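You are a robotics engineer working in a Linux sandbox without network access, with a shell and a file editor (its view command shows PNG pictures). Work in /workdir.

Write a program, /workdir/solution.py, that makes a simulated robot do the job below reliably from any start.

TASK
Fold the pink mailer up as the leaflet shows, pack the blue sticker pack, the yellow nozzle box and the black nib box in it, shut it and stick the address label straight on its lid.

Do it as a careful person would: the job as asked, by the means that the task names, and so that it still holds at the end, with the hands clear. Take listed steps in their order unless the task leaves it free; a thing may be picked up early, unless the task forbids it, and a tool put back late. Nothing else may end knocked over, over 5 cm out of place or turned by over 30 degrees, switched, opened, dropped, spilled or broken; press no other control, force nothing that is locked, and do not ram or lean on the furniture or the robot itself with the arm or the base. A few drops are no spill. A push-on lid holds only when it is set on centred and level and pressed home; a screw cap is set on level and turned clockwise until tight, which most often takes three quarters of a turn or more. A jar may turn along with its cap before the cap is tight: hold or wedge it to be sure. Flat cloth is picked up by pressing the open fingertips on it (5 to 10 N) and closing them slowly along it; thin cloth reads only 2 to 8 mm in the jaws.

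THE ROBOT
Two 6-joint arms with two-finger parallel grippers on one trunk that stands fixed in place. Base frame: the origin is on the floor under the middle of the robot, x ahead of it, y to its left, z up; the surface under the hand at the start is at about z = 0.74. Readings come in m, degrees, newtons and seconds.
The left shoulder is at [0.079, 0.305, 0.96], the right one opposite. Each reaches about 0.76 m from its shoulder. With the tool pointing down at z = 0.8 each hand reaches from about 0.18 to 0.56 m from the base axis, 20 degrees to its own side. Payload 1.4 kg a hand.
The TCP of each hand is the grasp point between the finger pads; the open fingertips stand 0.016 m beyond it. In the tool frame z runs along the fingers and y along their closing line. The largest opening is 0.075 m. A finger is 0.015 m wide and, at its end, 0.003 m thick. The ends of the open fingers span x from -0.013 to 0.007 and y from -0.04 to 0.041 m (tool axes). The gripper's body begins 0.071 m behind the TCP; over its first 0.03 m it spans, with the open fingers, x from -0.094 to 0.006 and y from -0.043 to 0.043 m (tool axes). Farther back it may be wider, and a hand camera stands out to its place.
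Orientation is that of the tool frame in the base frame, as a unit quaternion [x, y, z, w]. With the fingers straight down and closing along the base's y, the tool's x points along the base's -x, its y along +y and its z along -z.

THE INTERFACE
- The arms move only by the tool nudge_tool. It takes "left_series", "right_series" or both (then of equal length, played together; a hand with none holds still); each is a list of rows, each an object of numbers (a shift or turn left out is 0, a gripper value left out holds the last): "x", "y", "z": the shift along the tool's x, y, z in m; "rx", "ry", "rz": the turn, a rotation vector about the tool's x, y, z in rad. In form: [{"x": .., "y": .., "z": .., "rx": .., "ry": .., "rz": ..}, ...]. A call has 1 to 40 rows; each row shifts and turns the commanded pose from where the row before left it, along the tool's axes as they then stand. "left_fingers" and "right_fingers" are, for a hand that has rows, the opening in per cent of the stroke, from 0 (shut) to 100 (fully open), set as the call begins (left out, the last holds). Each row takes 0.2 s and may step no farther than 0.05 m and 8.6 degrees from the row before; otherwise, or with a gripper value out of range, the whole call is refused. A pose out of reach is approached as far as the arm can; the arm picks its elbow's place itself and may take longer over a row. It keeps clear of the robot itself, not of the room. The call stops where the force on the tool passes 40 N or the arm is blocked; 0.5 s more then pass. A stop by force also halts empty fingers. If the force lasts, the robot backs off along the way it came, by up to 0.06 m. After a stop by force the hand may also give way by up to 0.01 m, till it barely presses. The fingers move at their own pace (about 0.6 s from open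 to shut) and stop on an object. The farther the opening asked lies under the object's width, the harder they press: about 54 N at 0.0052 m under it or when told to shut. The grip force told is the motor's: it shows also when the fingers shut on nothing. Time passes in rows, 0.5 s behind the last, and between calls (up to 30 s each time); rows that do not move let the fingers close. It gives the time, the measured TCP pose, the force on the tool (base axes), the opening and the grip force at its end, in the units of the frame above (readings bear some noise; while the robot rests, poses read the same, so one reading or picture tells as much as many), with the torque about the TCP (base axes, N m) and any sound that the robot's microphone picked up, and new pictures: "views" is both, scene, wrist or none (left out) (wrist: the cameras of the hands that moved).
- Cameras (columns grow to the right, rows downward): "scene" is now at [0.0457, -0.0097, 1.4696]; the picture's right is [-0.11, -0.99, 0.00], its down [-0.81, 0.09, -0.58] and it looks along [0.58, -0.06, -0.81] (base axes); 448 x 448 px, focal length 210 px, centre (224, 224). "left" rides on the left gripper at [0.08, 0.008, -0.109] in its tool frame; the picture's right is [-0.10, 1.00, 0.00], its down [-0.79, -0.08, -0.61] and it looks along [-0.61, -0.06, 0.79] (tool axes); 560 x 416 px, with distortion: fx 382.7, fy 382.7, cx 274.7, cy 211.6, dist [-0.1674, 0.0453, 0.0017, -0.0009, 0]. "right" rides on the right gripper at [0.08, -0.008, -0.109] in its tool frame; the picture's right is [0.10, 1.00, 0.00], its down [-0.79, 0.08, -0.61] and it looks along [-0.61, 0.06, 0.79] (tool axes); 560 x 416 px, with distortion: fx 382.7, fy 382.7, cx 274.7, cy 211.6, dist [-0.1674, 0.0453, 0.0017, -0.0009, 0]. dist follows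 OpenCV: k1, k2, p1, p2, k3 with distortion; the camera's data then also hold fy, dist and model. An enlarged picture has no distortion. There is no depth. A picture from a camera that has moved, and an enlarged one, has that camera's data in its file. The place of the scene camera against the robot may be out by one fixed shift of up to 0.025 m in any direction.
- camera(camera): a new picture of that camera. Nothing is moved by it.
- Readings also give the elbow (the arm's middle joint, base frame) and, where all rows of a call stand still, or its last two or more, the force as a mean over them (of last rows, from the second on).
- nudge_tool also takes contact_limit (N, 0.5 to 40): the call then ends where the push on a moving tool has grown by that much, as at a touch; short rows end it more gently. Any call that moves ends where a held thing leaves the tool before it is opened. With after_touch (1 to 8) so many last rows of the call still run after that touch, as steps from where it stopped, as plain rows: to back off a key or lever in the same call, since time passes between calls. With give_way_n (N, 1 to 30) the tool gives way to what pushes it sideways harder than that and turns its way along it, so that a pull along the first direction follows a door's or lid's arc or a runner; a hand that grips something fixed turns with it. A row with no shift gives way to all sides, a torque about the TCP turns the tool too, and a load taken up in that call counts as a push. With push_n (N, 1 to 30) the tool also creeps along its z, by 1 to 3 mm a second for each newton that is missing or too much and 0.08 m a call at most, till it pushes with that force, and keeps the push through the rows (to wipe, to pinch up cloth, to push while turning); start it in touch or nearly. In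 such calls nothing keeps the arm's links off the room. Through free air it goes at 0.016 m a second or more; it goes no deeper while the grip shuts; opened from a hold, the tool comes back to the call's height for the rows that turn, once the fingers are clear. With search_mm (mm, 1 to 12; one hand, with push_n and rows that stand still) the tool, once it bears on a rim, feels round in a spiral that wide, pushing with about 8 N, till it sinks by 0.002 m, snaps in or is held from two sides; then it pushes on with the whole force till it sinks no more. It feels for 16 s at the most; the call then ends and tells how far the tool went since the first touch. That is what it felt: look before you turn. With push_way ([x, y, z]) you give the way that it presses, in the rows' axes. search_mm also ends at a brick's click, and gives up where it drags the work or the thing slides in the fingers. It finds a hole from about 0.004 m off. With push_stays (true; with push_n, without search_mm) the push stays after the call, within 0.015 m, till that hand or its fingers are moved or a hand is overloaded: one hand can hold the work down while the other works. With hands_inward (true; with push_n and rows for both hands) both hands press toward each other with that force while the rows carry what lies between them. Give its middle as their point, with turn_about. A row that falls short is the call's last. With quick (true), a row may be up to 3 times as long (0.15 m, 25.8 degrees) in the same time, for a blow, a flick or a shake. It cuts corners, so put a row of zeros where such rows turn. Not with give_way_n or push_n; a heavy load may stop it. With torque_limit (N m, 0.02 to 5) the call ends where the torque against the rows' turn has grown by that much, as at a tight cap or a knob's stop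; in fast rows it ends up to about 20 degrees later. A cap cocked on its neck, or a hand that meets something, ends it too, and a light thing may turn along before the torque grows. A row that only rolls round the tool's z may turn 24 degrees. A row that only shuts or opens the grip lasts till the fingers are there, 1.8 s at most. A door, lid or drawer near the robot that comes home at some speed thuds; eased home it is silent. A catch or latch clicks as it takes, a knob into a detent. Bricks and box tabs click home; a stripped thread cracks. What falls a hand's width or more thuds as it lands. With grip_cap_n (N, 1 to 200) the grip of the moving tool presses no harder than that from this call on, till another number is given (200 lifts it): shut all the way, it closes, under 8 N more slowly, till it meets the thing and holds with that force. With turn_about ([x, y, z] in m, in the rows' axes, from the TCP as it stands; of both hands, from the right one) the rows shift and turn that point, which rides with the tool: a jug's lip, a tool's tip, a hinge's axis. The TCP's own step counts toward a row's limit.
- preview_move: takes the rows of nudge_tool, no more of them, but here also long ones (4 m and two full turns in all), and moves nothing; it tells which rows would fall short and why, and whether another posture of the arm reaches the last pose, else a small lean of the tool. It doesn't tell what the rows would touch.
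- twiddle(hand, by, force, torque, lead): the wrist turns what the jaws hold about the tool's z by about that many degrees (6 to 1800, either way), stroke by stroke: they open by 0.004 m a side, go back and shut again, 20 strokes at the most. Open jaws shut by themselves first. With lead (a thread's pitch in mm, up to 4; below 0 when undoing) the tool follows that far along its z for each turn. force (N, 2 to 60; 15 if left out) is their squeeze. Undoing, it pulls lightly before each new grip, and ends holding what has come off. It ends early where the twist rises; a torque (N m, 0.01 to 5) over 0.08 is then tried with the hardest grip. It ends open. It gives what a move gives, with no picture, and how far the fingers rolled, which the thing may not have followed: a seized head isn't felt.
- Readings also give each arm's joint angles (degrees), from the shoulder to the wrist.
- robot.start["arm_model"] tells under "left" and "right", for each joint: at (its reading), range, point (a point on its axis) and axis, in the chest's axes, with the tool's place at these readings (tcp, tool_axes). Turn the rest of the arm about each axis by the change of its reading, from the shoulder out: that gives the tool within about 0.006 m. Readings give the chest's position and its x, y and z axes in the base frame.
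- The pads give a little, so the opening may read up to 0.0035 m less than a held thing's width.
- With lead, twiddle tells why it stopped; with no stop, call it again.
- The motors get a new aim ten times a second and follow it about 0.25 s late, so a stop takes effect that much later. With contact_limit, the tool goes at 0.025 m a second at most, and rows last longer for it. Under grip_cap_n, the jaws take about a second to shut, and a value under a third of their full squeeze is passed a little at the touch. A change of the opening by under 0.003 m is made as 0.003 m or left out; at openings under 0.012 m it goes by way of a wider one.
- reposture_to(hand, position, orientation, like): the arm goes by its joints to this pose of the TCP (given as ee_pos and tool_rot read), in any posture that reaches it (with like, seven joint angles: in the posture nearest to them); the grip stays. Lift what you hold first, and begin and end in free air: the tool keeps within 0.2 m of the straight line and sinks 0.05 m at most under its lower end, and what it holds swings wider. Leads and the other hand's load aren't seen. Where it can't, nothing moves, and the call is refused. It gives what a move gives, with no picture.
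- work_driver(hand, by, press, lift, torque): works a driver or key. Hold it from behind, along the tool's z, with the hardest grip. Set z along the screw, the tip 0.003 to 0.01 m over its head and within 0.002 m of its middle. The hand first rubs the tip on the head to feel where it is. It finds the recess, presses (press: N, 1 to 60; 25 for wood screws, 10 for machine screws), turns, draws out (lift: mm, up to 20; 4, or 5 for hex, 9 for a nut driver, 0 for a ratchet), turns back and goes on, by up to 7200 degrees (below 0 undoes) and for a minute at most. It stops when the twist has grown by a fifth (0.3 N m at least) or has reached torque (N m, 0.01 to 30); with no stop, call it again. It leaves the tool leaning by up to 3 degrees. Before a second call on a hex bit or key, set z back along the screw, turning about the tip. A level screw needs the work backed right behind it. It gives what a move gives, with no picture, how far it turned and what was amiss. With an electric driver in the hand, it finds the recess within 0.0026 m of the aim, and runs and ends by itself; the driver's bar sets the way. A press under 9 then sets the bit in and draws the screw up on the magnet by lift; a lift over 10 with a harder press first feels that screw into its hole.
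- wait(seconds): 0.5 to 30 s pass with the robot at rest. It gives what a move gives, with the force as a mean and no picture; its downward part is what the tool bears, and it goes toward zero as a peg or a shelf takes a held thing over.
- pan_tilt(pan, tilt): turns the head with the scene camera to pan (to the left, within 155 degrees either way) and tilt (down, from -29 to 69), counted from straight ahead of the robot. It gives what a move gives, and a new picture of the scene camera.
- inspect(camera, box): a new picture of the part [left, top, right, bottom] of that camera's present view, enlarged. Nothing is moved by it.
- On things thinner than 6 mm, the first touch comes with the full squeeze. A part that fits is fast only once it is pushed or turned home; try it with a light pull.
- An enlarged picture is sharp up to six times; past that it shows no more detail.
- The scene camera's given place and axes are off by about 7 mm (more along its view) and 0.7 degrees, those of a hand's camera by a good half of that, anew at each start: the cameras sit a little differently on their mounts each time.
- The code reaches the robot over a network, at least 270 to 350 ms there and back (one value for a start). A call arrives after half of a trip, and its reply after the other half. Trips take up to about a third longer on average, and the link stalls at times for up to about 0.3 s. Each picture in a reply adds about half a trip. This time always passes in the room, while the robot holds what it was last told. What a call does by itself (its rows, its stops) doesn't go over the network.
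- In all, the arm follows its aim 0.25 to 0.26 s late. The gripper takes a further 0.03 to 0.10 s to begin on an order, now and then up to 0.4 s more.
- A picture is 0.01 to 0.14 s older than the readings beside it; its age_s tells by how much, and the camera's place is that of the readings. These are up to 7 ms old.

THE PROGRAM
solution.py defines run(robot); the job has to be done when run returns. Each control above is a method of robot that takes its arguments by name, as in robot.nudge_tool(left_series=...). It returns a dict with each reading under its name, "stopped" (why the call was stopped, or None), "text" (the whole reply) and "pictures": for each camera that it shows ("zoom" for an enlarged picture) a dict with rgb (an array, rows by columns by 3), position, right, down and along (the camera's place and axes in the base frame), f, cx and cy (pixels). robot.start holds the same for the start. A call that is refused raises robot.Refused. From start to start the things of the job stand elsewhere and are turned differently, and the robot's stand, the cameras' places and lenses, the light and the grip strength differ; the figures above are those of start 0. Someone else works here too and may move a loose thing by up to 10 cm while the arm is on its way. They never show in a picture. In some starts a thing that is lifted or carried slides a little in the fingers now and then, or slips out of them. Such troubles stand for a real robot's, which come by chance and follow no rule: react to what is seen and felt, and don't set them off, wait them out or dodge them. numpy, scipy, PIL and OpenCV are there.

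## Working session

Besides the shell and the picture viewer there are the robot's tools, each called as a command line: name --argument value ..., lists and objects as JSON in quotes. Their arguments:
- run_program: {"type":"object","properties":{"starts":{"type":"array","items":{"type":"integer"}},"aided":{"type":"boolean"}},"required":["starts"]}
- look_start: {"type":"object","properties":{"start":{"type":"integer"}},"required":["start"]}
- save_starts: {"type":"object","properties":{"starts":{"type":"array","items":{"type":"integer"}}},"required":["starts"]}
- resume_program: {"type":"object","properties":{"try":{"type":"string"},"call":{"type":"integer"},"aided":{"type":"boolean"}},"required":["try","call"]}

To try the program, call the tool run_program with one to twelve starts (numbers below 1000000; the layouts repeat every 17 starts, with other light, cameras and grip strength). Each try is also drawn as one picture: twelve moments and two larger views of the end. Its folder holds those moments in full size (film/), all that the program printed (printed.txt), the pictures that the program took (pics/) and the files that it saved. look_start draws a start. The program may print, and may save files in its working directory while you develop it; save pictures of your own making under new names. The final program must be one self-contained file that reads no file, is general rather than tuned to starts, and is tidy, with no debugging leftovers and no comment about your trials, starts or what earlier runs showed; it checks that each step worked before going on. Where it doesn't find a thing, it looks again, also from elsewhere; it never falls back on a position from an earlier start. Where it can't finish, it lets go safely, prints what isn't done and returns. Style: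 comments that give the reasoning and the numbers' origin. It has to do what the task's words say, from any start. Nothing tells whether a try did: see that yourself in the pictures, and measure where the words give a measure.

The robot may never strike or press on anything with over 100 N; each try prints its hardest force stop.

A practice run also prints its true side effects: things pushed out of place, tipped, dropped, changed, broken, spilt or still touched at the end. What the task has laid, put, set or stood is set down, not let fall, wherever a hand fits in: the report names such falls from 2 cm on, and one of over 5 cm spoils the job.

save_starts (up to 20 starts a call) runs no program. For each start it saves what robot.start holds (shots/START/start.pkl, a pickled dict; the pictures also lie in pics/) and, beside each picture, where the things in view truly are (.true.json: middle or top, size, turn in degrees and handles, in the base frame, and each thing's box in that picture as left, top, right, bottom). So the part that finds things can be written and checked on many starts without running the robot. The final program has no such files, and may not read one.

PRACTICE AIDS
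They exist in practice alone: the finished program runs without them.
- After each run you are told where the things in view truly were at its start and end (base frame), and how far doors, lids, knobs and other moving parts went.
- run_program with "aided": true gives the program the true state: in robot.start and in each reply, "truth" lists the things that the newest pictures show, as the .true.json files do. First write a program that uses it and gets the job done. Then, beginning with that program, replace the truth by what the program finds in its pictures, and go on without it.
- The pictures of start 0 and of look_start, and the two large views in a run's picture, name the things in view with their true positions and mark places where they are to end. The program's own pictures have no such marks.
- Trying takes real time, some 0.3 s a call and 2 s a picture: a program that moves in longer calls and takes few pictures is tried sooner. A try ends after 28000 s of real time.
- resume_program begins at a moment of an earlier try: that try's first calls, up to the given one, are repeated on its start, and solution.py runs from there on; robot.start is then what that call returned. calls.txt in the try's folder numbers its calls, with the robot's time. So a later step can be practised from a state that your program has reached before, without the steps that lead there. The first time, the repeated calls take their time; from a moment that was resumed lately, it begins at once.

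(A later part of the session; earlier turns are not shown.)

```bash
cd /workdir; cat src/h_lid.py src/i_label.py dev/dbg.py; cat mk.sh
```

```text
HINGE = vec(0, 64, 72.5)                # the lid's crease, once the back wall stands


def lid_point(opening, tuck=0.0, along=0.0):
    """The point `along` the tuck from its crease, with the lid `opening` degrees open and the tuck bent by `tuck`."""
    return HINGE + 125 * vec(0, -cos(opening), sin(opening)) + along * vec(0, -cos(opening - tuck), sin(opening - tuck))


class Shutting(Packing):
    """Steps 6 and 7 of the leaflet."""

    def beside_lid(self, side, place, back=0.0, point=TIP):
        """The hand reaches in from the side, under the tuck, with a finger before and behind the lid."""
        rot = tool(side * U, (side * U, 58))
        return self.at(vec(*place) - back * rot[:, 2], rot, ZERO, point)

    def fold_wing(self, side):
        out, gap = side * U, 46
        rot, crease = tool(out, (out, 58)), vec(side * 92.5, 64, 150)
        point, hold = finger(rot, -V, gap), self.beside_lid(-side, (-side * 62, 64, 187))
        outside = self.beside_lid(-side, (-side * 62, 64, 187), 60)
        self.rig.go({side: self.beside_lid(side, (side * 180, 82, 185), 0, point), -side: outside}, gaps={side: gap, -side: 50})
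        self.rig.go({side: self.beside_lid(side, (side * 125, 82, 150), 0, point), -side: hold}, 25)
        self.rig.grip(-side, 0, grip_cap_n=60)
        self.st('lid held', side, -side) #dbg
        angles = range(-15, 166, 15)
        pushes = [np.clip(a / 10, 0, 4) * (-sin(a) * out - cos(a) * V) for a in angles]
        for part in (slice(0, 5), slice(5, 9), slice(9, 13)):
            self.rig.go({side: [self.at(crease + 36 * (cos(a) * out - sin(a) * V), rot, push, point) for a, push in zip(angles, pushes)][part],
                         -side: [hold.moved(force=self.box.rot @ (-0.7 * push - 8 * Z)) for push in pushes][part]}, 12)
            self.st('swept', side, -side) #dbg
        self.rig.go({side: self.at(crease - 36 * out - 2 * V, rot), -side: hold}, 5, {side: 0}, hold=8, grip_cap_n=20)
        self.st('clamped', side, -side) #dbg
        self.rig.grip(side, 50)
        self.rig.move(side, self.beside_lid(side, (side * 62, 62, 215)), 15)
        self.rig.grip(-side, 50)
        self.angles["wing", side] = 95
        self.hint(self.angles) #dbg
        self.rig.go({side: self.beside_lid(side, (side * 120, 62, 220)), -side: outside}, 25)
        self.st('wing', side) #dbg

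    def fold_tuck(self, side):
        """Bend the tuck in a pinch. Left resting at about 55 degrees, its springback will hold the lid shut."""
        self.rig.move(side, self.beside_lid(side, (side * 120, 64, 228)), gap=50)
        self.rig.move(side, self.beside_lid(side, (side * 45, 64, 225)), 25)
        self.rig.grip(side, 0, grip_cap_n=200)
        rot = tool(side * U, (side * U, 58))

        def bent(angle, force=8):
            # The push down the lid keeps the box from tipping or sliding.
            return self.at(side * 45 * U + lid_point(90, angle, 27.5), turn(U, angle) @ rot, -force * Z)
        self.rig.move(side, [bent(a) for a in range(0, 51, 10)])
        self.st('50', side) #dbg
        self.rig.move(side, [bent(a) for a in (60, 70, 78, 84)], hold=22)
        self.st('100', side) #dbg
        self.rig.move(side, [bent(a) for a in (74, 64, 54)] + [bent(48, 0)])
        self.angles["tuck"] = 46
        self.hint(self.angles) #dbg
        self.rig.grip(side, 30)
        aim = self.rig.arm[side].aim
        self.rig.move(side, aim.moved(-75 * aim.rot[:, 2]), 20)
        self.st('tuck', side) #dbg

    def tuck_in(self, side):
        """One fingertip on the tuck swings the lid down and bends the tuck in past the front wall,
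        while the other hand stands behind the box. The second finger then pushes the lid home."""
        out, gap, opening, tuck = side * U, 62, 180 - self.angles["back"] - self.angles["lid"], self.angles["tuck"]
        back, stop = tool(-out, (-out, 48), (V, 22)), vec(0, 68, 55)

        def pose(place, lean, force=ZERO, way=-V, gap=gap):
            rot = tool(out, (out, 32), (-V, lean))
            return self.at(place + lag, rot, force, finger(rot, way, gap))

        def on_tuck(angle, bend, lean, force=0.0, above=0.0):
            normal = vec(0, sin(angle - bend), cos(angle - bend))
            return pose(lid_point(angle, bend, 53) + (5 + above) * normal, lean, -force * normal)

        def miss():
            return self.box.local(self.rig.arm[side].aim.place) - lag - self.felt(side)
        lag, aside = ZERO, self.at((-side * 165, 70, 130), tool(-out, (-out, 45)))
        self.rig.go({side: self.way_to(side, on_tuck(opening, tuck, 14, 0, 14), 262), -side: [aside] * 3}, gaps={side: gap, -side: 0}, hold=1)
        lag = 0.8 * miss()
        self.st('over', side) #dbg
        self.hint({'lid': 85}) #dbg
        self.rig.move(side, [on_tuck(*state) for state in ((opening, tuck, 14), (80, 50, 14, 0.5), (68, 54, 16, 1), (55, 58, 22, 1.5),
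                                                           (44, 61, 24, 2), (38, 64, 24, 2))], 10, hold=1)
        self.st('lowered', side) #dbg
        self.hint({'lid': 54, 'tuck': 64}) #dbg
        self.rig.move(-side, [self.at(stop + 18 * V + 25 * Z - 25 * out, back), self.at(stop + 8 * V, back), self.at(stop + V, back)], 25, hold=1)
        self.st('ready', side, -side) #dbg
        self.hint({'lid': 75, 'tuck': 110}) #dbg
        for way in ([(-76, 123, 24, 3.5), (-67, 118, 22, 4.5), (-59, 112, 18, 5)], [(-51, 103, 13, 5)], [(-51, 99, 13, 5)], [(-51, 84, 16, 5)]):
            self.rig.go({side: [pose(vec(0, v, z), lean, vec(0, force, -2)) for v, z, lean, force in way],
                         -side: [self.at(stop, back, (1.5 - force) * V) for *_, force in way]}, 6, hold=1)
            slid = (self.felt(-side) - stop) * (U + V)
            self.st((way[-1], miss() + slid), side, -side) #dbg
            lag = lag + (miss() + slid) * vec(0.7, 1.1, 0.8)
        self.hint({'lid': 90, 'tuck': 90}) #dbg
        self.box, lag = Frame(*self.box.world(slid)[:2], self.box.yaw), ZERO

        def on_lid(angle, lean, force):
            return pose(HINGE + 66 * vec(0, -cos(angle), sin(angle)) + 4 * Z, lean, -force * Z, V, OPEN)
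        self.rig.go({side: on_lid(20, 10, 5), -side: self.at(stop + 2 * V, back)}, 6, {side: OPEN}, hold=2)
        self.st('taken over', side, -side) #dbg
        self.rig.move(side, [on_lid(10, 6, 8), on_lid(0, 4, 12)], 5, hold=5)
        self.st('home', side, -side) #dbg
        self.rig.move(-side, [self.at(stop + 8 * V, back), self.at(stop + 18 * V + 25 * Z - 25 * out, back), aside, self.at((-side * 250, 0, 180), tool(-V, (-out, 25)))])
        self.rig.move(side, [on_lid(0, 4, 0), on_lid(10, 4, 0), on_lid(10, 4, 0).moved(110 * Z)], 15)
        self.st('released', side) #dbg
        self.angles.update(lid=90.0, tuck=88.0)


LID_TOP = 74.0


class Labelling(Shutting):
    """Step 8 of the leaflet."""

    def label_grasp(self, label):
        """The hand's lean toward the robot and its skew against the label: the least that the wrist's roll allows."""
        arm = self.rig.arm[LEFT]
        for skew in range(0, 41, 2):
            for lean in (35, 29, 23, 18):
                pose = label.pose(vec(0, -33, 75), turn(Z, skew) @ tool(-U, (-V, lean)))
                # The wrist, 200 mm up the fingers, has to stay in front of the robot's mounting plate.
                if pose.at(-184 * Z)[0] > 175 and arm.solve(pose, arm.home, 3)[1] < 1:
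                    return lean, skew
        raise Failed("the label is out of reach")

    def peel_label(self):
        """One finger lifts the label's free end from below, then the other closes on it."""
        label = self.find_label()
        lean, skew = self.label_grasp(label)
        rot, wide = turn(Z, skew) @ tool(-U, (-V, lean)), min(OPEN, 23 / sin(lean))

        def at(v, z, gap):
            return label.pose(vec(0, v, z), rot, ZERO, finger(rot, -V, gap))

        def seen():
            frame, score = self.spot(*self.hand_views(), "white", LABEL, FEEDER, label, 20) if not MOCK else (label, 1.0 * (self.rig.arm[LEFT].gap > 9))
            self.found('address label', frame, score) #dbg
            return frame if score > 0.35 else None
        self.hop({LEFT: at(-45, 135, wide)}, 160, {LEFT: wide}, hold=1, views="wrist")
        label = seen()
        if label is None:
            return None
        self.rig.move(LEFT, at(-62, 100, wide), 20)
        self.rig.move(LEFT, [at(-55, 62, wide), at(-36, 62, wide)], 6, hold=1)
        self.rig.move(LEFT, at(-32, 76, wide), 4, hold=1)
        for gap in np.linspace(wide, 0, 1 + int(wide / 13))[1:]:
            self.rig.move(LEFT, at(-32, 76, gap), gap=gap, hold=2, grip_cap_n=200)
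        self.rig.move(LEFT, at(-20, 120, 0), 5)
        self.rig.move(LEFT, at(-10, 175, 0), 8, hold=1, views="wrist")
        self.st('peeled', LEFT); self.goods('address label') #dbg
        return None if seen() else skew

    def stick_label(self, skew):
        """The label hangs straight from the fingers. Its far end lands first and the rest is rolled down behind it."""
        u = 21
        rot, upright = (turn(Z, skew / 5) @ tool(-U, (-V, lean)) for lean in (35, 4))
        self.hop({LEFT: self.at((u, 6, LID_TOP + 92), rot)}, 175)
        self.rig.move(LEFT, self.at((u, 6, LID_TOP + 59), rot), 6, hold=2)
        self.rig.move(LEFT, [self.at((u, v, LID_TOP + z), rot) for v, z in ((-7, 43), (-15, 31), (-20, 17), (-22, 10))], 5, hold=1)
        self.st('laid', LEFT); self.goods('address label') #dbg
        self.rig.move(LEFT, self.at((u, -20, LID_TOP + 9), upright), hold=1)
        for gap in (14, 28, 42):
            self.rig.move(LEFT, self.at((u, -20, LID_TOP + 6), upright, ZERO, finger(upright, V, gap)), gap=gap, hold=1)
        self.st('open', LEFT); self.goods('address label') #dbg
        rot = tool(-V, (-V, 10))
        self.hop({LEFT: self.at((18, 40, LID_TOP + 12), rot)}, LID_TOP + 50, {LEFT: 30})
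        self.rig.move(LEFT, [self.at((18, v, LID_TOP + z), rot, -force * Z)
                             for v in range(40, -37, -15) for z, force in ((10, 0), (0, 8), (0, 8), (10, 0))], 8)
        self.rig.move(LEFT, self.rig.arm[LEFT].aim.moved(80 * Z))
        self.st('stuck', LEFT); self.goods('address label') #dbg

    def label_lid(self):
        for _ in range(4):
            skew = self.peel_label()
            if skew is not None:
                break
            self.rig.grip(LEFT, 40)
        else:
            raise Failed("the label does not come off the feeder")
        self.stick_label(skew)
        self.look("lid")
        if MOCK: return #dbg
        label, score = self.spot(self.view, "white", LABEL, LID_TOP, Frame(*self.box.world(18 * U)[:2], self.box.yaw), 25)
        self.found('address label', label, score) #dbg
        if score < 0.35 or abs(label.yaw - self.box.yaw) > 8:
            raise Failed("the label is not straight on the lid")


# ---------------- development only ----------------
import os, pickle, builtins, sys
from PIL import Image
sys.path.insert(0, '/workdir/dev'); import things
np.set_printoptions(precision=1, suppress=True, linewidth=200)
MOCK = os.environ.get('MOCK')
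START = int(MOCK) if MOCK else int(os.getcwd().split('start')[-1].split('_')[0])
VAR = START // 17
_log = sys.stdout if MOCK else open('log.txt', 'w')
def print(*a, **k): _log.write(' '.join(str(x) for x in a) + '\n'); _log.flush()
PRIOR = {LEFT: ([0, -.65, .65, -2.1, 1.7, -4.35], [-8, -7, -2.2]), RIGHT: ([.2, -1.1, .7, -2.05, 1.8, 0], [-8.3, 2.5, -3.7])}
SH = {'left ': 'L', 'right ': 'R', 'front ': 'f', 'back ': 'b', 'outer wall': 'o', 'inner wall': 'i', 'wall top': 't', 'lid wing': 'w', 'tuck flap': 'tuck', 'wall': 'W', 'ear': 'e'}
def thing(r, n):
    for t in r.get('truth', []):
        if t['name'] == n: return t
GAUGE = [Frame(0, 0, 90)]
def truth_frame(r):
    t = thing(r, 'pink mailer')
    return Frame(*GAUGE[0].world(vec(*t['centre']) * 1000)[:2], t['yaw'] + GAUGE[0].yaw) if t else None
def plain(o):
    if isinstance(o, dict): return {k: plain(v) for k, v in o.items()}
    if isinstance(o, (list, tuple)): return type(o)(plain(v) for v in o)
    if type(o).__name__ in globals() and hasattr(o, '__dict__') and type(o).__module__ == __name__: return {'__cls': type(o).__name__, **plain(o.__dict__)}
    return o
def unplain(o):
    if isinstance(o, dict):
        d = {k: unplain(v) for k, v in o.items()}
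        if '__cls' in d:
            x = object.__new__(globals()[d.pop('__cls')]); x.__dict__.update(d); return x
        return d
    if isinstance(o, (list, tuple)): return type(o)(unplain(v) for v in o)
    return o
KEY = {'front wall': 'front', 'back wall': 'back', 'lid': 'lid', 'tuck flap': 'tuck'}
for _s, _n in NAME.items():
    for _a, _b in (('outer wall', 'outer'), ('inner wall', 'inner'), ('wall top', 'top'), ('lid wing', 'wing'), ('front ear', 'front ear'), ('back ear', 'back ear')): KEY[_n + ' ' + _a] = (_b, _s)
class Spy:
    """wraps the robot: counts calls, logs odd replies, keeps pictures"""
    def __init__(s, robot): s.r = robot; s.start = robot.start; s.Refused = robot.Refused; s.n = s.nb = 0; s.pics = []; s.calls = []; s.last = robot.start; s.rig = None; s.ang = {}; s.tag = ''
    def __getattr__(s, name):
        def f(**k):
            r = getattr(s.r, name)(**k); s.n += 1; s.last = {**s.last, **r}
            if not MOCK: s.calls.append(dict(n=s.n, name=name, k=k, r={a: b for a, b in r.items() if a not in ('pictures', 'arm_model')}))
            for l in r['text'].split('\n'):
                if l.strip() and not l.startswith(('left_', 'right_', 'chest', 'head', 't:', 'left joints', 'right joints')) and 'stops so far' not in l and name not in ('inspect', 'camera', 'preview_move', 'pan_tilt'): s.bad(l)
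            for key, p in r.get('pictures', {}).items():
                if not MOCK:
                    s.pics.append(dict(n=s.n, key=key, pic=p, tag=s.tag, r={a: b for a, b in s.last.items() if a not in ('pictures', 'arm_model')}))
            return r
        return f
    def bad(s, l):
        s.nb += 1
        if s.nb < 40: print('  !!', s.n, l.replace('hand out of reach, approached as far as the arm can', 'short').replace('(the readings are from after the stop); the commanded pose is now the measured one', '')[:130])
        if s.nb == 60: raise Failed('too many odd replies')
    def dump(s):
        if not MOCK: pickle.dump((s.pics, s.start), open('keep.pkl', 'wb')); pickle.dump(s.calls, open('calls.pkl', 'wb'))
class Dbg:
    def setup(s, spy):
        s.spy = spy; s.prev = {}; s.k = 0; s.mock_in = set()
    def use_prior(s):
        for side, a in s.rig.arm.items():
            a.offsets = np.radians(PRIOR[side][0]); a.shift = vec(*PRIOR[side][1]); a.rebase()
    def set_gauge(s):
        s.gauge = GAUGE[0]
        if MOCK or not truth_frame(s.spy.last): return
        f = truth_frame(s.spy.last); dy = s.box.yaw - f.yaw; s.gauge = GAUGE[0] = Frame(*(s.box.origin - turn(Z, dy) @ f.origin)[:2], 90 + dy)
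        print('gauge', s.box.origin - f.origin, round(dy, 1), 'scene', s.scene_error[:3], np.degrees(s.scene_error[3:]))
    def relocate(s):
        f = truth_frame(s.spy.last)
        if f and not MOCK: s.box = f
    def st(s, tag, *sides):
        if MOCK: s.spy.r.report(tag); return
        a = {}
        for t in s.spy.last.get('truth', []):
            if 'now' in t:
                k = t['name'][12:]
                for x, y in SH.items(): k = k.replace(x, y)
                a[k] = t['now']
        o = ' '.join(f'{k}={v:.0f}' for k, v in sorted(a.items()) if abs(v - s.prev.get(k, 0)) > 1.4); s.prev.update({k: v for k, v in a.items() if abs(v - s.prev.get(k, 0)) > 1.4})
        f = truth_frame(s.spy.last); t = thing(s.spy.last, 'pink mailer')
        if f:
            d = s.box.local(f.origin); y = f.yaw - s.box.yaw
            if np.linalg.norm(d) > 1.5 or abs(y) > 1 or t['tilt'] > 1: o += f" |{d[0]:.0f},{d[1]:.0f} y{y:.0f} t{t['tilt']}"
        hs = []
        for side in sides:
            arm = s.rig.arm[side]; p = s.box.local(arm.here(arm.aim.point).place); F = s.box.rot.T @ arm.force
            hs.append(f"{NAME[side][0]}({p[0]:.0f},{p[1]:.0f},{p[2]:.1f})F({F[0]:.0f},{F[1]:.0f},{F[2]:.0f})g{arm.gap:.0f}")
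        print(f'[{s.spy.n}] {tag}'.replace('array','').replace(' ',''), *hs, o)
    def hint(s, angles):
        if MOCK: s.spy.r.angles.update(angles); s.spy.r.job = s
    def save(s, view, tag, mailer=None):
        im = np.ascontiguousarray(view.rgb.astype(np.uint8)); s.k += 1
        if mailer:
            for p in mailer.edges(view)[2][::2]: im[int(p[1] + .5), int(p[0] + .5)] = (0, 0, 255)
        Image.fromarray(im).save('v_%02d_%s.png' % (s.k, tag))
    def seen(s, m, share, creases, view):
        s.save(view, 'look', m); f = truth_frame(s.spy.last); T = {KEY[t['name'][12:]]: t['now'] for t in s.spy.last.get('truth', []) if 'now' in t}
        moved = s.box.local(m.box.origin)[:2]; old = s.box; s.box = m.box; s.st('look'); s.box = old
        nm = lambda k: k if isinstance(k, str) else k[0] + 'LR'[k[1] > 0]
        print(f'    seen {m.box.origin[:2].round()} y{m.box.yaw:.1f} moved {moved.round()} share {share:.2f}', *[f"{nm(k)}:{m.angles.get(k, 0):.0f}" for k in creases],
              *[f"!{nm(k)}:{m.angles.get(k, 0):.0f}/{a:.0f}" for k, a in T.items() if abs(m.angles.get(k, 0) - a) > 10])
    def found(s, name, frame, score):
        if MOCK: return
        t = thing(s.spy.last, name); e = ''
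        if t and score > 0.25: e = f"err {frame.local(GAUGE[0].world(vec(*t['centre']) * 1000))[:2]} {wrap(t['yaw'] + GAUGE[0].yaw - 90 * (name != 'address label') - frame.yaw, 180):.1f}"
        print(f'    [{s.spy.n}] {name[:4]} {frame.origin[:2].round()} {frame.yaw:.0f} s{score:.2f}', e)
    def goods(s, *names):
        if MOCK or not s.spy.start.get('truth'): return
        s.spy.camera(camera='scene')
        for n in names:
            t = thing(s.spy.last, n)
            if t: print('   ', n, s.box.local(GAUGE[0].world(vec(*t['centre']) * 1000 - TABLE)), round(wrap(t['yaw'] + GAUGE[0].yaw - s.box.yaw, 180), 1), t['tilt'])
    def mark(s, name):
        """store the state for resume_program"""
        if MOCK: pickle.dumps(unplain(plain(s.rig.arm)) and plain((s.box, s.rig.arm))); return
        d = {k: v for k, v in s.__dict__.items() if k not in ('rig', 'spy', 'robot', 'eyes', 'scene0')}
        e = {k: v for k, v in s.eyes.__dict__.items() if k not in ('rig', 'robot')} if hasattr(s, 'eyes') else {}
        os.makedirs('/workdir/state', exist_ok=True)
        pickle.dump(plain((d, s.rig.arm, e, s.spy.n, name)), open('/workdir/state/%d_%.1f.pkl' % (START, s.spy.last['t']), 'wb'))
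        print(f'== {name}: call {s.spy.n} t={s.spy.last["t"]:.0f}'); s.spy.dump()
    def restore(s):
        t = s.spy.start['t']
        if MOCK or t < 1: return None
        c = [(abs(float(f.split('_')[1][:-4]) - t), -os.path.getmtime('/workdir/state/' + f), f) for f in os.listdir('/workdir/state') if f.startswith('%d_' % START)]
        d, arms, e, n, name = unplain(pickle.load(open('/workdir/state/' + min(c)[2], 'rb')))
        s.__dict__.update(d); s.rig.arm.update(arms); s.spy.n = n; s.rig.take(s.spy.start)
        GAUGE[0] = s.gauge
        print('resumed after', name, min(c)[0]); return name
#!/bin/bash
cat "$@" > /workdir/solution.py
python3 -m py_compile /workdir/solution.py
```

```bash
cd /workdir; ls runs | tail -30; echo; sed -n '/raise the right side/,$p' runs/055_start7*/log.txt | cut -c1-200; echo ------; grep -n "" runs/047_start9*/log.txt | cut -c1-200 | tail -60
```

```text
038_start9
039_start9
040_start9
041_start9
042_start9
043_start9
044_start9
045_start9
046_start9
047_start9
048_start9
049_start9
050_start9
051_start9
052_start9
053_start9
054_start170
054_start171
054_start172
054_start173
054_start174
054_start175
054_start176
054_start177
054_start178
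054_start179
054_start180
054_start181
055_start7
055_start9

== raise the right side: call 143 t=383
[146]earheld r(102,105,37.2)F(0,1,1)g2 Rbe=89
[147]swung r(100,80,53.8)F(1,-1,12)g2 bW=32
[149]earheld l(-99,74,55.1)F(-1,-1,1)g2 Lbe=91
[152]swung l(-98,51,54.8)F(5,3,2)g2  |1,-2 y-1 t0
[154]earheld r(101,56,52.3)F(0,-2,1)g2  |1,-2 y-1 t0
[157]swung r(101,36,43.2)F(1,-3,8)g2 bW=86 |1,2 y-1 t0
[158]held r(101,32,40.3)F(-0,1,11)g2  |1,2 y-1 t1
[159]ready l(-224,12,71.0)F(-1,-2,2)g44 r(102,32,40.3)F(-1,1,12)g2  |1,2 y-1 t1
[160]up l(-101,13,93.4)F(-3,-2,1)g44 r(102,32,40.2)F(-0,1,11)g2 Lo=87 |1,2 y-1 t1
[161]25 l(-91,9,89.4)F(-6,-4,3)g44 r(102,32,40.2)F(-0,1,11)g2 Li=22 Lo=90 Lt=23 |1,2 y0 t1
[162]50 l(-88,9,83.2)F(-5,-1,4)g44 r(102,32,40.3)F(-0,2,16)g2 Lbe=106 Li=28 Lt=34 |1,2 y0 t0
[163]75 l(-87,9,76.1)F(-1,0,10)g44 r(102,33,40.5)F(-0,-1,14)g2 Lt=56 |1,2 y0 t0
[164]100 l(-90,10,69.4)F(-3,-1,10)g44 r(102,33,40.4)F(0,1,13)g2 Lbe=95 Lfe=98 Lt=74 |1,2 y0 t0
[165]120 l(-90,13,67.4)F(-3,-5,15)g45 r(102,33,40.4)F(-1,0,13)g2 Lbe=109 Li=34 |1,2 y0 t0
  !! 166 stopped in row 5 (left hand): the held thing left the tool; the commanded pose is now the measured one
  !! 167 stopped in row 1 (left hand): the held thing left the tool; the commanded pose is now the measured one
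[168]16 l(-102,29,48.6)F(-3,-0,4)g28 r(104,29,40.9)F(2,5,6)g2 Lbe=94 Lfe=94 Li=69 Lt=72 Rbe=87 |3,5 y-4 t0
[169]0 l(-102,23,29.3)F(-3,0,3)g26 r(104,28,40.9)F(3,4,7)g2 Lbe=91 Lfe=90 Li=92 |3,5 y-4 t0
[170]squeezed l(-104,19,26.6)F(1,-0,4)g10 r(104,28,40.7)F(1,3,6)g2 Li=112 Lt=68 |3,3 y-3 t0
[171]slid l(-98,-46,81.7)F(1,-1,8)g9 r(104,28,40.6)F(1,4,6)g2  |3,3 y-3 t0
[172]slid l(-98,-48,80.4)F(-1,-0,19)g9 r(104,28,40.4)F(2,2,7)g2  |3,3 y-3 t0
[173]slid l(-99,-47,80.0)F(-2,-3,23)g9 r(104,28,40.4)F(1,4,7)g2  |3,3 y-3 t0
[174]slid l(-101,-49,77.6)F(-2,-2,27)g9 r(104,28,40.3)F(1,3,6)g2  |3,3 y-3 t0
[175]slid l(-102,-49,74.9)F(-1,-3,27)g9 r(104,28,40.3)F(1,3,7)g2  |3,3 y-3 t0
[176]12 l(-101,-49,76.2)F(2,-4,27)g12 r(104,28,40.3)F(2,3,7)g2 Li=109 Lt=70 |3,3 y-3 t0
[177]15 l(-100,-49,76.3)F(0,-4,26)g15 r(104,28,40.3)F(2,3,6)g2  |3,3 y-3 t0
[178]0 l(-100,-48,76.3)F(-2,-3,28)g10 r(104,28,40.3)F(1,3,7)g2  |3,3 y-3 t0
FAILED the tabs of a side wall do not lock
------
1:resumed after back 0.4000000000000341
2:[128] reaim r(100,28,42.0)F(0,-3,14)g2 bW=87
3:[129] ready l(-227,10,69.9)F(1,1,2)g44 r(100,28,42.0)F(-0,-3,13)g2 
4:[130] up l(-101,12,93.3)F(-3,-1,2)g44 r(100,28,42.0)F(-0,-2,13)g2 Li=21 Lo=84 Lt=15
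5:[131] 25 l(-92,8,90.7)F(-3,-1,2)g44 r(100,28,42.0)F(-0,-2,12)g2 Lo=90
6:[132] 50 l(-88,7,85.2)F(-4,0,7)g44 r(100,28,42.0)F(-0,-2,12)g2 Li=30 Lt=27
7:[133] 75 l(-87,8,77.3)F(-1,-2,9)g45 r(101,28,42.1)F(-0,-2,13)g2 Lbe=92 Li=35 Lt=50
8:[134] 100 l(-90,8,70.3)F(1,-0,10)g45 r(100,28,42.1)F(0,-2,13)g2 Lfe=95 Lt=71
9:[135] 120 l(-88,10,67.1)F(-1,-5,15)g45 r(100,29,42.0)F(0,-1,12)g2 Li=46
10:[136] 16 l(-102,20,43.4)F(-2,-3,4)g29 r(100,29,42.1)F(-0,-2,14)g2 Lfe=92 Li=77 Lt=70
11:[137] 0 l(-102,21,29.7)F(-3,-2,4)g25 r(100,29,42.1)F(0,-2,14)g2 Lfe=90 Li=96 Lt=67
12:[138] squeezed l(-104,20,27.6)F(-5,-3,4)g9 r(100,29,42.1)F(-0,-1,12)g2 Lbe=90 Li=112 Rbe=91
13:[139] slid l(-97,-45,82.9)F(5,3,11)g9 r(100,29,42.1)F(0,-1,12)g2 
14:[140] slid l(-98,-46,81.6)F(-1,-2,18)g9 r(100,29,42.0)F(-1,-2,13)g2 
15:[141] slid l(-98,-46,80.5)F(1,-1,24)g9 r(100,29,42.0)F(1,-2,12)g2 Li=110 Lt=70
16:[142] slid l(-98,-47,78.5)F(-1,-5,28)g9 r(100,29,41.9)F(0,-0,11)g2 Li=105 Lt=75
17:  !! 143 heard: click, click
18:[143] slid l(-99,-47,76.4)F(-1,-4,27)g9 r(100,29,41.9)F(1,-2,11)g2 Li=100 Lt=81
19:[146] let go l(-97,-45,79.6)F(-1,-5,22)g9 r(101,32,43.4)F(1,-1,2)g40 Li=98 Lt=82
20:[147] ready r(227,11,67.3)F(-1,-1,2)g44 l(-98,-45,79.6)F(-1,-5,21)g9 fW=88
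21:[148] up r(103,12,90.3)F(2,-0,-3)g44 l(-97,-45,79.6)F(-0,-5,22)g9 Ri=34 Ro=86 Rt=9
22:[149] 25 r(94,9,88.4)F(3,-0,4)g44 l(-97,-45,79.7)F(-2,-4,22)g9 Ri=37 Ro=90 Rt=11
23:[150] 50 r(88,8,82.5)F(2,1,7)g44 l(-98,-45,79.7)F(-1,-4,22)g9 Ri=56 Rt=19
24:[151] 75 r(88,8,75.2)F(0,2,8)g44 l(-98,-45,79.7)F(-1,-4,23)g9 Ri=74 Rt=26
25:[152] 100 r(93,7,65.2)F(-1,1,7)g45 l(-98,-45,79.7)F(-2,-4,21)g9 Rfe=92 Ri=105 Ro=84 Rt=24
26:[153] 120 r(94,8,62.2)F(-2,-2,8)g45 l(-97,-45,79.7)F(0,-1,21)g9 Rbe=89 Rfe=89 Ri=114 Ro=86 Rt=22
27:[154] 16 r(107,16,37.8)F(2,-2,2)g29 l(-97,-45,79.6)F(-1,-2,21)g9 Ri=130 Ro=89 Rt=19
28:[155] 0 r(106,21,27.7)F(3,-5,13)g26 l(-97,-45,79.5)F(-1,-3,20)g9 Li=96 Lt=84 Ri=132 Rt=29
29:[156] squeezed r(105,22,27.6)F(1,-4,7)g18 l(-98,-45,79.5)F(-1,-2,21)g9 Ri=127 Rt=43
30:[157] slid r(99,-45,82.8)F(0,-4,12)g13 l(-97,-45,79.5)F(-1,-3,21)g9 Ri=124 Rt=50
31:[158] slid r(100,-45,81.4)F(0,-8,20)g9 l(-97,-45,79.5)F(-1,-1,19)g9 Ri=121 Rt=58
32:[159] slid r(101,-46,78.2)F(2,-9,28)g9 l(-97,-45,79.8)F(0,-2,19)g9 Ri=118 Rt=62
33:[160] slid r(102,-47,77.2)F(-4,-6,29)g9 l(-97,-45,79.8)F(0,-2,20)g9 
34:[161] slid r(102,-48,75.9)F(-3,-7,32)g9 l(-97,-45,79.8)F(-1,-1,20)g9 Ri=116 Rt=64
35:  !! 162 heard: click, click
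36:[162] 12 r(100,-46,77.3)F(-1,-4,25)g12 l(-97,-45,79.8)F(-0,-2,19)g9 Ri=98 Rt=82
37:[166] rolled l(-96,24,123.0)F(-1,-0,-2)g36 r(104,23,122.9)F(1,-0,-4)g36 Li=95 Ri=96 |9,2 y2 t0
38:== roll: call 167 t=373
39:[173] held r(468,76,12.9)F(-0,-1,1)g52 
40:[174] over r(-53,-14,111.3)F(1,-2,-0)g52 bW=89
41:[175] down r(-49,-13,12.9)F(-0,-2,6)g52 fW=89
42:    blue sticker pack [-48.    1.7  11. ] -90.0 0
```

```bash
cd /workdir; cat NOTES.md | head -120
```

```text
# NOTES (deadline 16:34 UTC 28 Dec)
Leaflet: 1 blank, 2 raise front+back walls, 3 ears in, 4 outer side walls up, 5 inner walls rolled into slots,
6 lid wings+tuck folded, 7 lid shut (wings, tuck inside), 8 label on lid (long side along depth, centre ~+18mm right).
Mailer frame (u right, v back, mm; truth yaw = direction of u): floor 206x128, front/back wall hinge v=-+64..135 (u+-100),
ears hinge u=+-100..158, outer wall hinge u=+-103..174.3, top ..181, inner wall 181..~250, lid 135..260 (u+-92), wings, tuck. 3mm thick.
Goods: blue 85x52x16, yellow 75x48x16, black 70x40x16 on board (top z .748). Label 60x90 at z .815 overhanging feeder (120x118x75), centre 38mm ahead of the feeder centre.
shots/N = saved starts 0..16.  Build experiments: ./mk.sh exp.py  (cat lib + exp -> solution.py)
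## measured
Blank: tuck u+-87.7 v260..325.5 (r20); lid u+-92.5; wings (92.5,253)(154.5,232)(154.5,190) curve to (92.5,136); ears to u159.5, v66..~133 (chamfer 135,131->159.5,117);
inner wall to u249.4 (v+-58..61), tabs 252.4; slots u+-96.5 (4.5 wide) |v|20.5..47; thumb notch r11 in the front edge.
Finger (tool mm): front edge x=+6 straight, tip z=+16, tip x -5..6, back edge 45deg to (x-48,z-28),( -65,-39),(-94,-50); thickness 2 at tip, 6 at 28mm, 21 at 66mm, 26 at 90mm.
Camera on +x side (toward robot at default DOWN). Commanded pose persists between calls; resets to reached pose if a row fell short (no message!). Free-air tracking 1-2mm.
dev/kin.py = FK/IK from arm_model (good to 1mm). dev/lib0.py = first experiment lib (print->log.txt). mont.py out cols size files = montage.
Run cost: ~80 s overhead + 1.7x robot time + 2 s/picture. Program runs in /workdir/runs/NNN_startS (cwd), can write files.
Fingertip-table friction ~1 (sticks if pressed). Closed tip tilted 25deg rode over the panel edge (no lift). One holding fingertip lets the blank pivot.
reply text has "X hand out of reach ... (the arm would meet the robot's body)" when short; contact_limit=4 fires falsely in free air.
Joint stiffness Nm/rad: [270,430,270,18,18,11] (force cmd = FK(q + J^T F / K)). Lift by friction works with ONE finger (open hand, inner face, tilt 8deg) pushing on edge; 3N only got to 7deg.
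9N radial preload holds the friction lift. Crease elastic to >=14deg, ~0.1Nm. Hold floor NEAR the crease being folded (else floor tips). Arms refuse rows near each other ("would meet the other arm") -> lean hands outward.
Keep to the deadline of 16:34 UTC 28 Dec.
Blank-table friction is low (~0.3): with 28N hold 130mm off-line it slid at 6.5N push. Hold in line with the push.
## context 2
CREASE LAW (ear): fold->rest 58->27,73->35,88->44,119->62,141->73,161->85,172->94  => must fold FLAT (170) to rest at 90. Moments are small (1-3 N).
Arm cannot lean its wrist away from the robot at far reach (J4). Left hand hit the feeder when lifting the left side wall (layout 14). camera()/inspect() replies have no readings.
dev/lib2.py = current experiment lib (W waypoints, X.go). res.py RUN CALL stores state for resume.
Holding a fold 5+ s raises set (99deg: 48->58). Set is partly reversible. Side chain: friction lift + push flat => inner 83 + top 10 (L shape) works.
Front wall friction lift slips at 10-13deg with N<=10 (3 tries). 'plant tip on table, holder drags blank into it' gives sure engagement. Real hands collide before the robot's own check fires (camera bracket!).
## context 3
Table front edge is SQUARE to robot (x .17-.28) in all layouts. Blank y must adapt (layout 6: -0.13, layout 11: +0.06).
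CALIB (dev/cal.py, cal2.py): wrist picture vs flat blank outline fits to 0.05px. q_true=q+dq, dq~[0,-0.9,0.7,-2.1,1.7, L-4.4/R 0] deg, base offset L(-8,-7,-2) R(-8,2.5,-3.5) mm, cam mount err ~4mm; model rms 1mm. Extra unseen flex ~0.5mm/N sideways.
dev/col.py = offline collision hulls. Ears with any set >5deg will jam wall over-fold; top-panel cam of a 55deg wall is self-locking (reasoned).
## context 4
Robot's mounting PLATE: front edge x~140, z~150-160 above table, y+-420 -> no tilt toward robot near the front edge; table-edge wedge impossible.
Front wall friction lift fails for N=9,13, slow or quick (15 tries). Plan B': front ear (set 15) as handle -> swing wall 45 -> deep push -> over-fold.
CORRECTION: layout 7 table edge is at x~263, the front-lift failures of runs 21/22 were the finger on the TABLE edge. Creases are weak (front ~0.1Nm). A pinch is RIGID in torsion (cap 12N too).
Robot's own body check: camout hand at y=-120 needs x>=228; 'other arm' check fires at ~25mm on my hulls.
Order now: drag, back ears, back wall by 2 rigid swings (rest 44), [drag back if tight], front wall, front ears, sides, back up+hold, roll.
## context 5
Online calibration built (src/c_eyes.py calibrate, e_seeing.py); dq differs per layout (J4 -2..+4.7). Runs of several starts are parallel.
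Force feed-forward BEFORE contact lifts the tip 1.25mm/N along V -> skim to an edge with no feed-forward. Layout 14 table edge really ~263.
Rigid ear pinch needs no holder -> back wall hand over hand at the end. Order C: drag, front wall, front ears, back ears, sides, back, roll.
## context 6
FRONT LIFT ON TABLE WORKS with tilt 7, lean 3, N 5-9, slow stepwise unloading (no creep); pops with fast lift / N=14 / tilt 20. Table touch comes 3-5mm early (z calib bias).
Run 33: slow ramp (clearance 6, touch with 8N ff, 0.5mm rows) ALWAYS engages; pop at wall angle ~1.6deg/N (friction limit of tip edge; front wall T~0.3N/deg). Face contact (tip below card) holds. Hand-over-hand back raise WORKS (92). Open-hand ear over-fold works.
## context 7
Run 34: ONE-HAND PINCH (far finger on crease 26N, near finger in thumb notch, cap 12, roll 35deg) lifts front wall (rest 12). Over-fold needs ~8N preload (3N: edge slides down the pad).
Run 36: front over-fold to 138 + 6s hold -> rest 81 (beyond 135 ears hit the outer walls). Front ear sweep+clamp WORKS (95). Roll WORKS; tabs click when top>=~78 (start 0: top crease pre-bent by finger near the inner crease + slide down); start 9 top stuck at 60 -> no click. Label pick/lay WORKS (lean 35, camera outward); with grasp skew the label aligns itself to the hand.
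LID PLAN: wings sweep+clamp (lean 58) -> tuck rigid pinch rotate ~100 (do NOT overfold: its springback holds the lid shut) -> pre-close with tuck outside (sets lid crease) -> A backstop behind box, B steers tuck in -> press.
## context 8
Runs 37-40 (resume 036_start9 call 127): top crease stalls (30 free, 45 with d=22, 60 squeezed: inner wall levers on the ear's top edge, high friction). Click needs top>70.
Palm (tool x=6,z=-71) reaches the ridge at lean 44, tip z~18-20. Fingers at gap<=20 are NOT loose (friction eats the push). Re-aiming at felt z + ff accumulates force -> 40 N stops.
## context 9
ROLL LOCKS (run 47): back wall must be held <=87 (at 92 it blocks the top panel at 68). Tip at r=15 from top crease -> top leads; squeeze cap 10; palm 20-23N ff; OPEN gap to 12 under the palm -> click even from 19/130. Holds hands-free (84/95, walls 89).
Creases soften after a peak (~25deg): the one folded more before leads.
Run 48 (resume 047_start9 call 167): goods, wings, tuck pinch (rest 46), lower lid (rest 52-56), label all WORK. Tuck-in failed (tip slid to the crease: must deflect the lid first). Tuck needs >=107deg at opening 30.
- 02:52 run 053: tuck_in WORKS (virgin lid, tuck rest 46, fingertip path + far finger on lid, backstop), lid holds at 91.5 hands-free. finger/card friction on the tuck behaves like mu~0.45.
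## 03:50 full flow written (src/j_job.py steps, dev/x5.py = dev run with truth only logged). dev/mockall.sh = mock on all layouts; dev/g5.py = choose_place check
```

```bash
cd /workdir; sed -n '/fold the right front ear/,$p' runs/055_start9*/log.txt | cut -c1-170 | head -30; echo; sed -n '/fold the right front ear/,/right back ear/p' runs/055_start7*/log.txt | cut -c1-170
```

```text
== fold the right front ear: call 75 t=190
[76]hop 
[78]hold r(41,44,1.2)F(-0,1,12)g0 
[80]touch l(-167,91,-1.0)F(2,4,8)g64 
[81]22 l(-150,94,17.0)F(-6,-0,-1)g65 r(41,44,1.1)F(-0,1,12)g0 Lbe=15
[82]top l(-131,94,46.7)F(-8,-6,3)g65 r(41,44,1.1)F(-0,0,12)g0 Lbe=51
[85]45 l(-144,91,32.8)F(0,0,-2)g64 r(41,44,1.1)F(-0,0,10)g0 Lbe=22
[86]78 l(-111,92,49.9)F(-1,-1,1)g64 r(41,44,1.1)F(-0,0,11)g0 
[87]128 l(-75,93,38.0)F(-4,-6,1)g64 r(41,44,1.1)F(-0,0,11)g0 
[88]flat l(-66,88,4.3)F(-1,-1,3)g64 r(41,44,1.1)F(1,2,12)g0 
[89]rest l(-127,91,100.4)F(-2,-4,-3)g64 
[92]look 
    seen [374. -65.] y-0.7 moved [0. 1.] share 0.80 back earL:22
[93]hop 
[95]hold r(41,49,1.2)F(-1,3,12)g0 
Traceback (most recent call last):
  File "solution.py", line 1718, in run
    f(); j.mark(name)
    ~^^
  File "solution.py", line 1695, in <lambda>
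    yield f"fold the {NAME[s]} back ear", lambda: self.flat_step(("back ear", s), 78, lambda: self.crease_back_ear(s), tries=4)
                                                  ~~~~~~~~~~~~~~^^^^^^^^^^^^^^^^^^^^^^^^^^^^^^^^^^^^^^^^^^^^^^^^^^^^^^^^^^^^^^^
  File "solution.py", line 1682, in flat_step
    self.bend(crease, least, attempt, *others, tries=tries)
    ~~~~~~~~~^^^^^^^^^^^^^^^^^^^^^^^^^^^^^^^^^^^^^^^^^^^^^^
  File "solution.py", line 1666, in bend
    self.achieve(f"the {name} panel is not folded", lambda: self.angles.get(crease, 0) >= least, action, crease, *others, tries=tries)
    ~~~~~~~~~~~~^^^^^^^^^^^^^^^^^^^^^^^^^^^^^^^^^^^^^^^^^^^^^^^^^^^^^^^^^^^^^^^^^^^^^^^^^^^^^^^^^^^^^^^^^^^^^^^^^^^^^^^^^^^^^^^^^^^^^^
  File "solution.py", line 1093, in achieve
    action()

== fold the right front ear: call 75 t=202
[76]hop 
[78]hold r(37,44,1.7)F(2,1,21)g0 
[80]touch l(-166,91,0.8)F(2,5,12)g64 
[81]22 l(-152,90,19.5)F(-6,1,-1)g64 r(37,44,1.7)F(3,0,20)g0 Lbe=15
[82]top l(-132,90,50.1)F(-11,-9,4)g64 r(37,44,1.7)F(3,0,19)g0 Lbe=54
[85]45 l(-146,91,30.5)F(-0,1,-3)g64 r(37,44,1.7)F(3,1,19)g0 Lbe=34
[86]78 l(-116,92,47.7)F(-6,-7,-0)g64 r(37,44,1.7)F(3,1,19)g0 Lbe=70
[87]128 l(-77,92,36.8)F(-5,-6,-1)g64 r(37,44,1.7)F(2,0,19)g0 Lbe=124
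[88]flat l(-63,91,9.3)F(-2,-2,11)g63 r(37,44,1.8)F(3,-0,19)g0 Lbe=172
[89]rest l(-125,92,98.9)F(4,9,-1)g64 Lbe=95
[92]look 
    seen [ 376. -105.] y-0.4 moved [-1.  0.] share 0.86 back earL:97
== fold the left back ear: call 92 t=246
[93]hop 
[95]hold l(-40,43,3.1)F(1,3,15)g0 
[97]touch r(167,93,1.0)F(-0,5,11)g64 
[98]22 r(153,93,20.8)F(6,4,-1)g65 l(-40,43,2.8)F(-4,-1,15)g0 Rbe=17
[99]top r(134,92,48.7)F(5,-1,1)g65 l(-40,43,2.8)F(-2,-0,15)g0 Rbe=51
[102]45 r(147,94,25.8)F(0,0,-1)g64 l(-40,43,2.8)F(-2,0,15)g0 Rbe=32
[103]78 r(119,94,41.2)F(1,3,-1)g64 l(-40,43,2.8)F(-2,-0,15)g0 Rbe=65
[104]128 r(80,94,32.2)F(1,4,0)g64 l(-40,43,2.8)F(-1,-0,16)g0 Rbe=123
[105]flat r(65,93,7.3)F(3,-3,18)g64 l(-40,43,2.7)F(-2,1,15)g0 Rbe=172
[106]rest r(126,94,93.0)F(-1,5,-2)g64 Rbe=95
[109]look 
    seen [ 376. -105.] y-0.4 moved [0. 0.] share 0.85 back earR:92
== fold the right back ear: call 109 t=290
```

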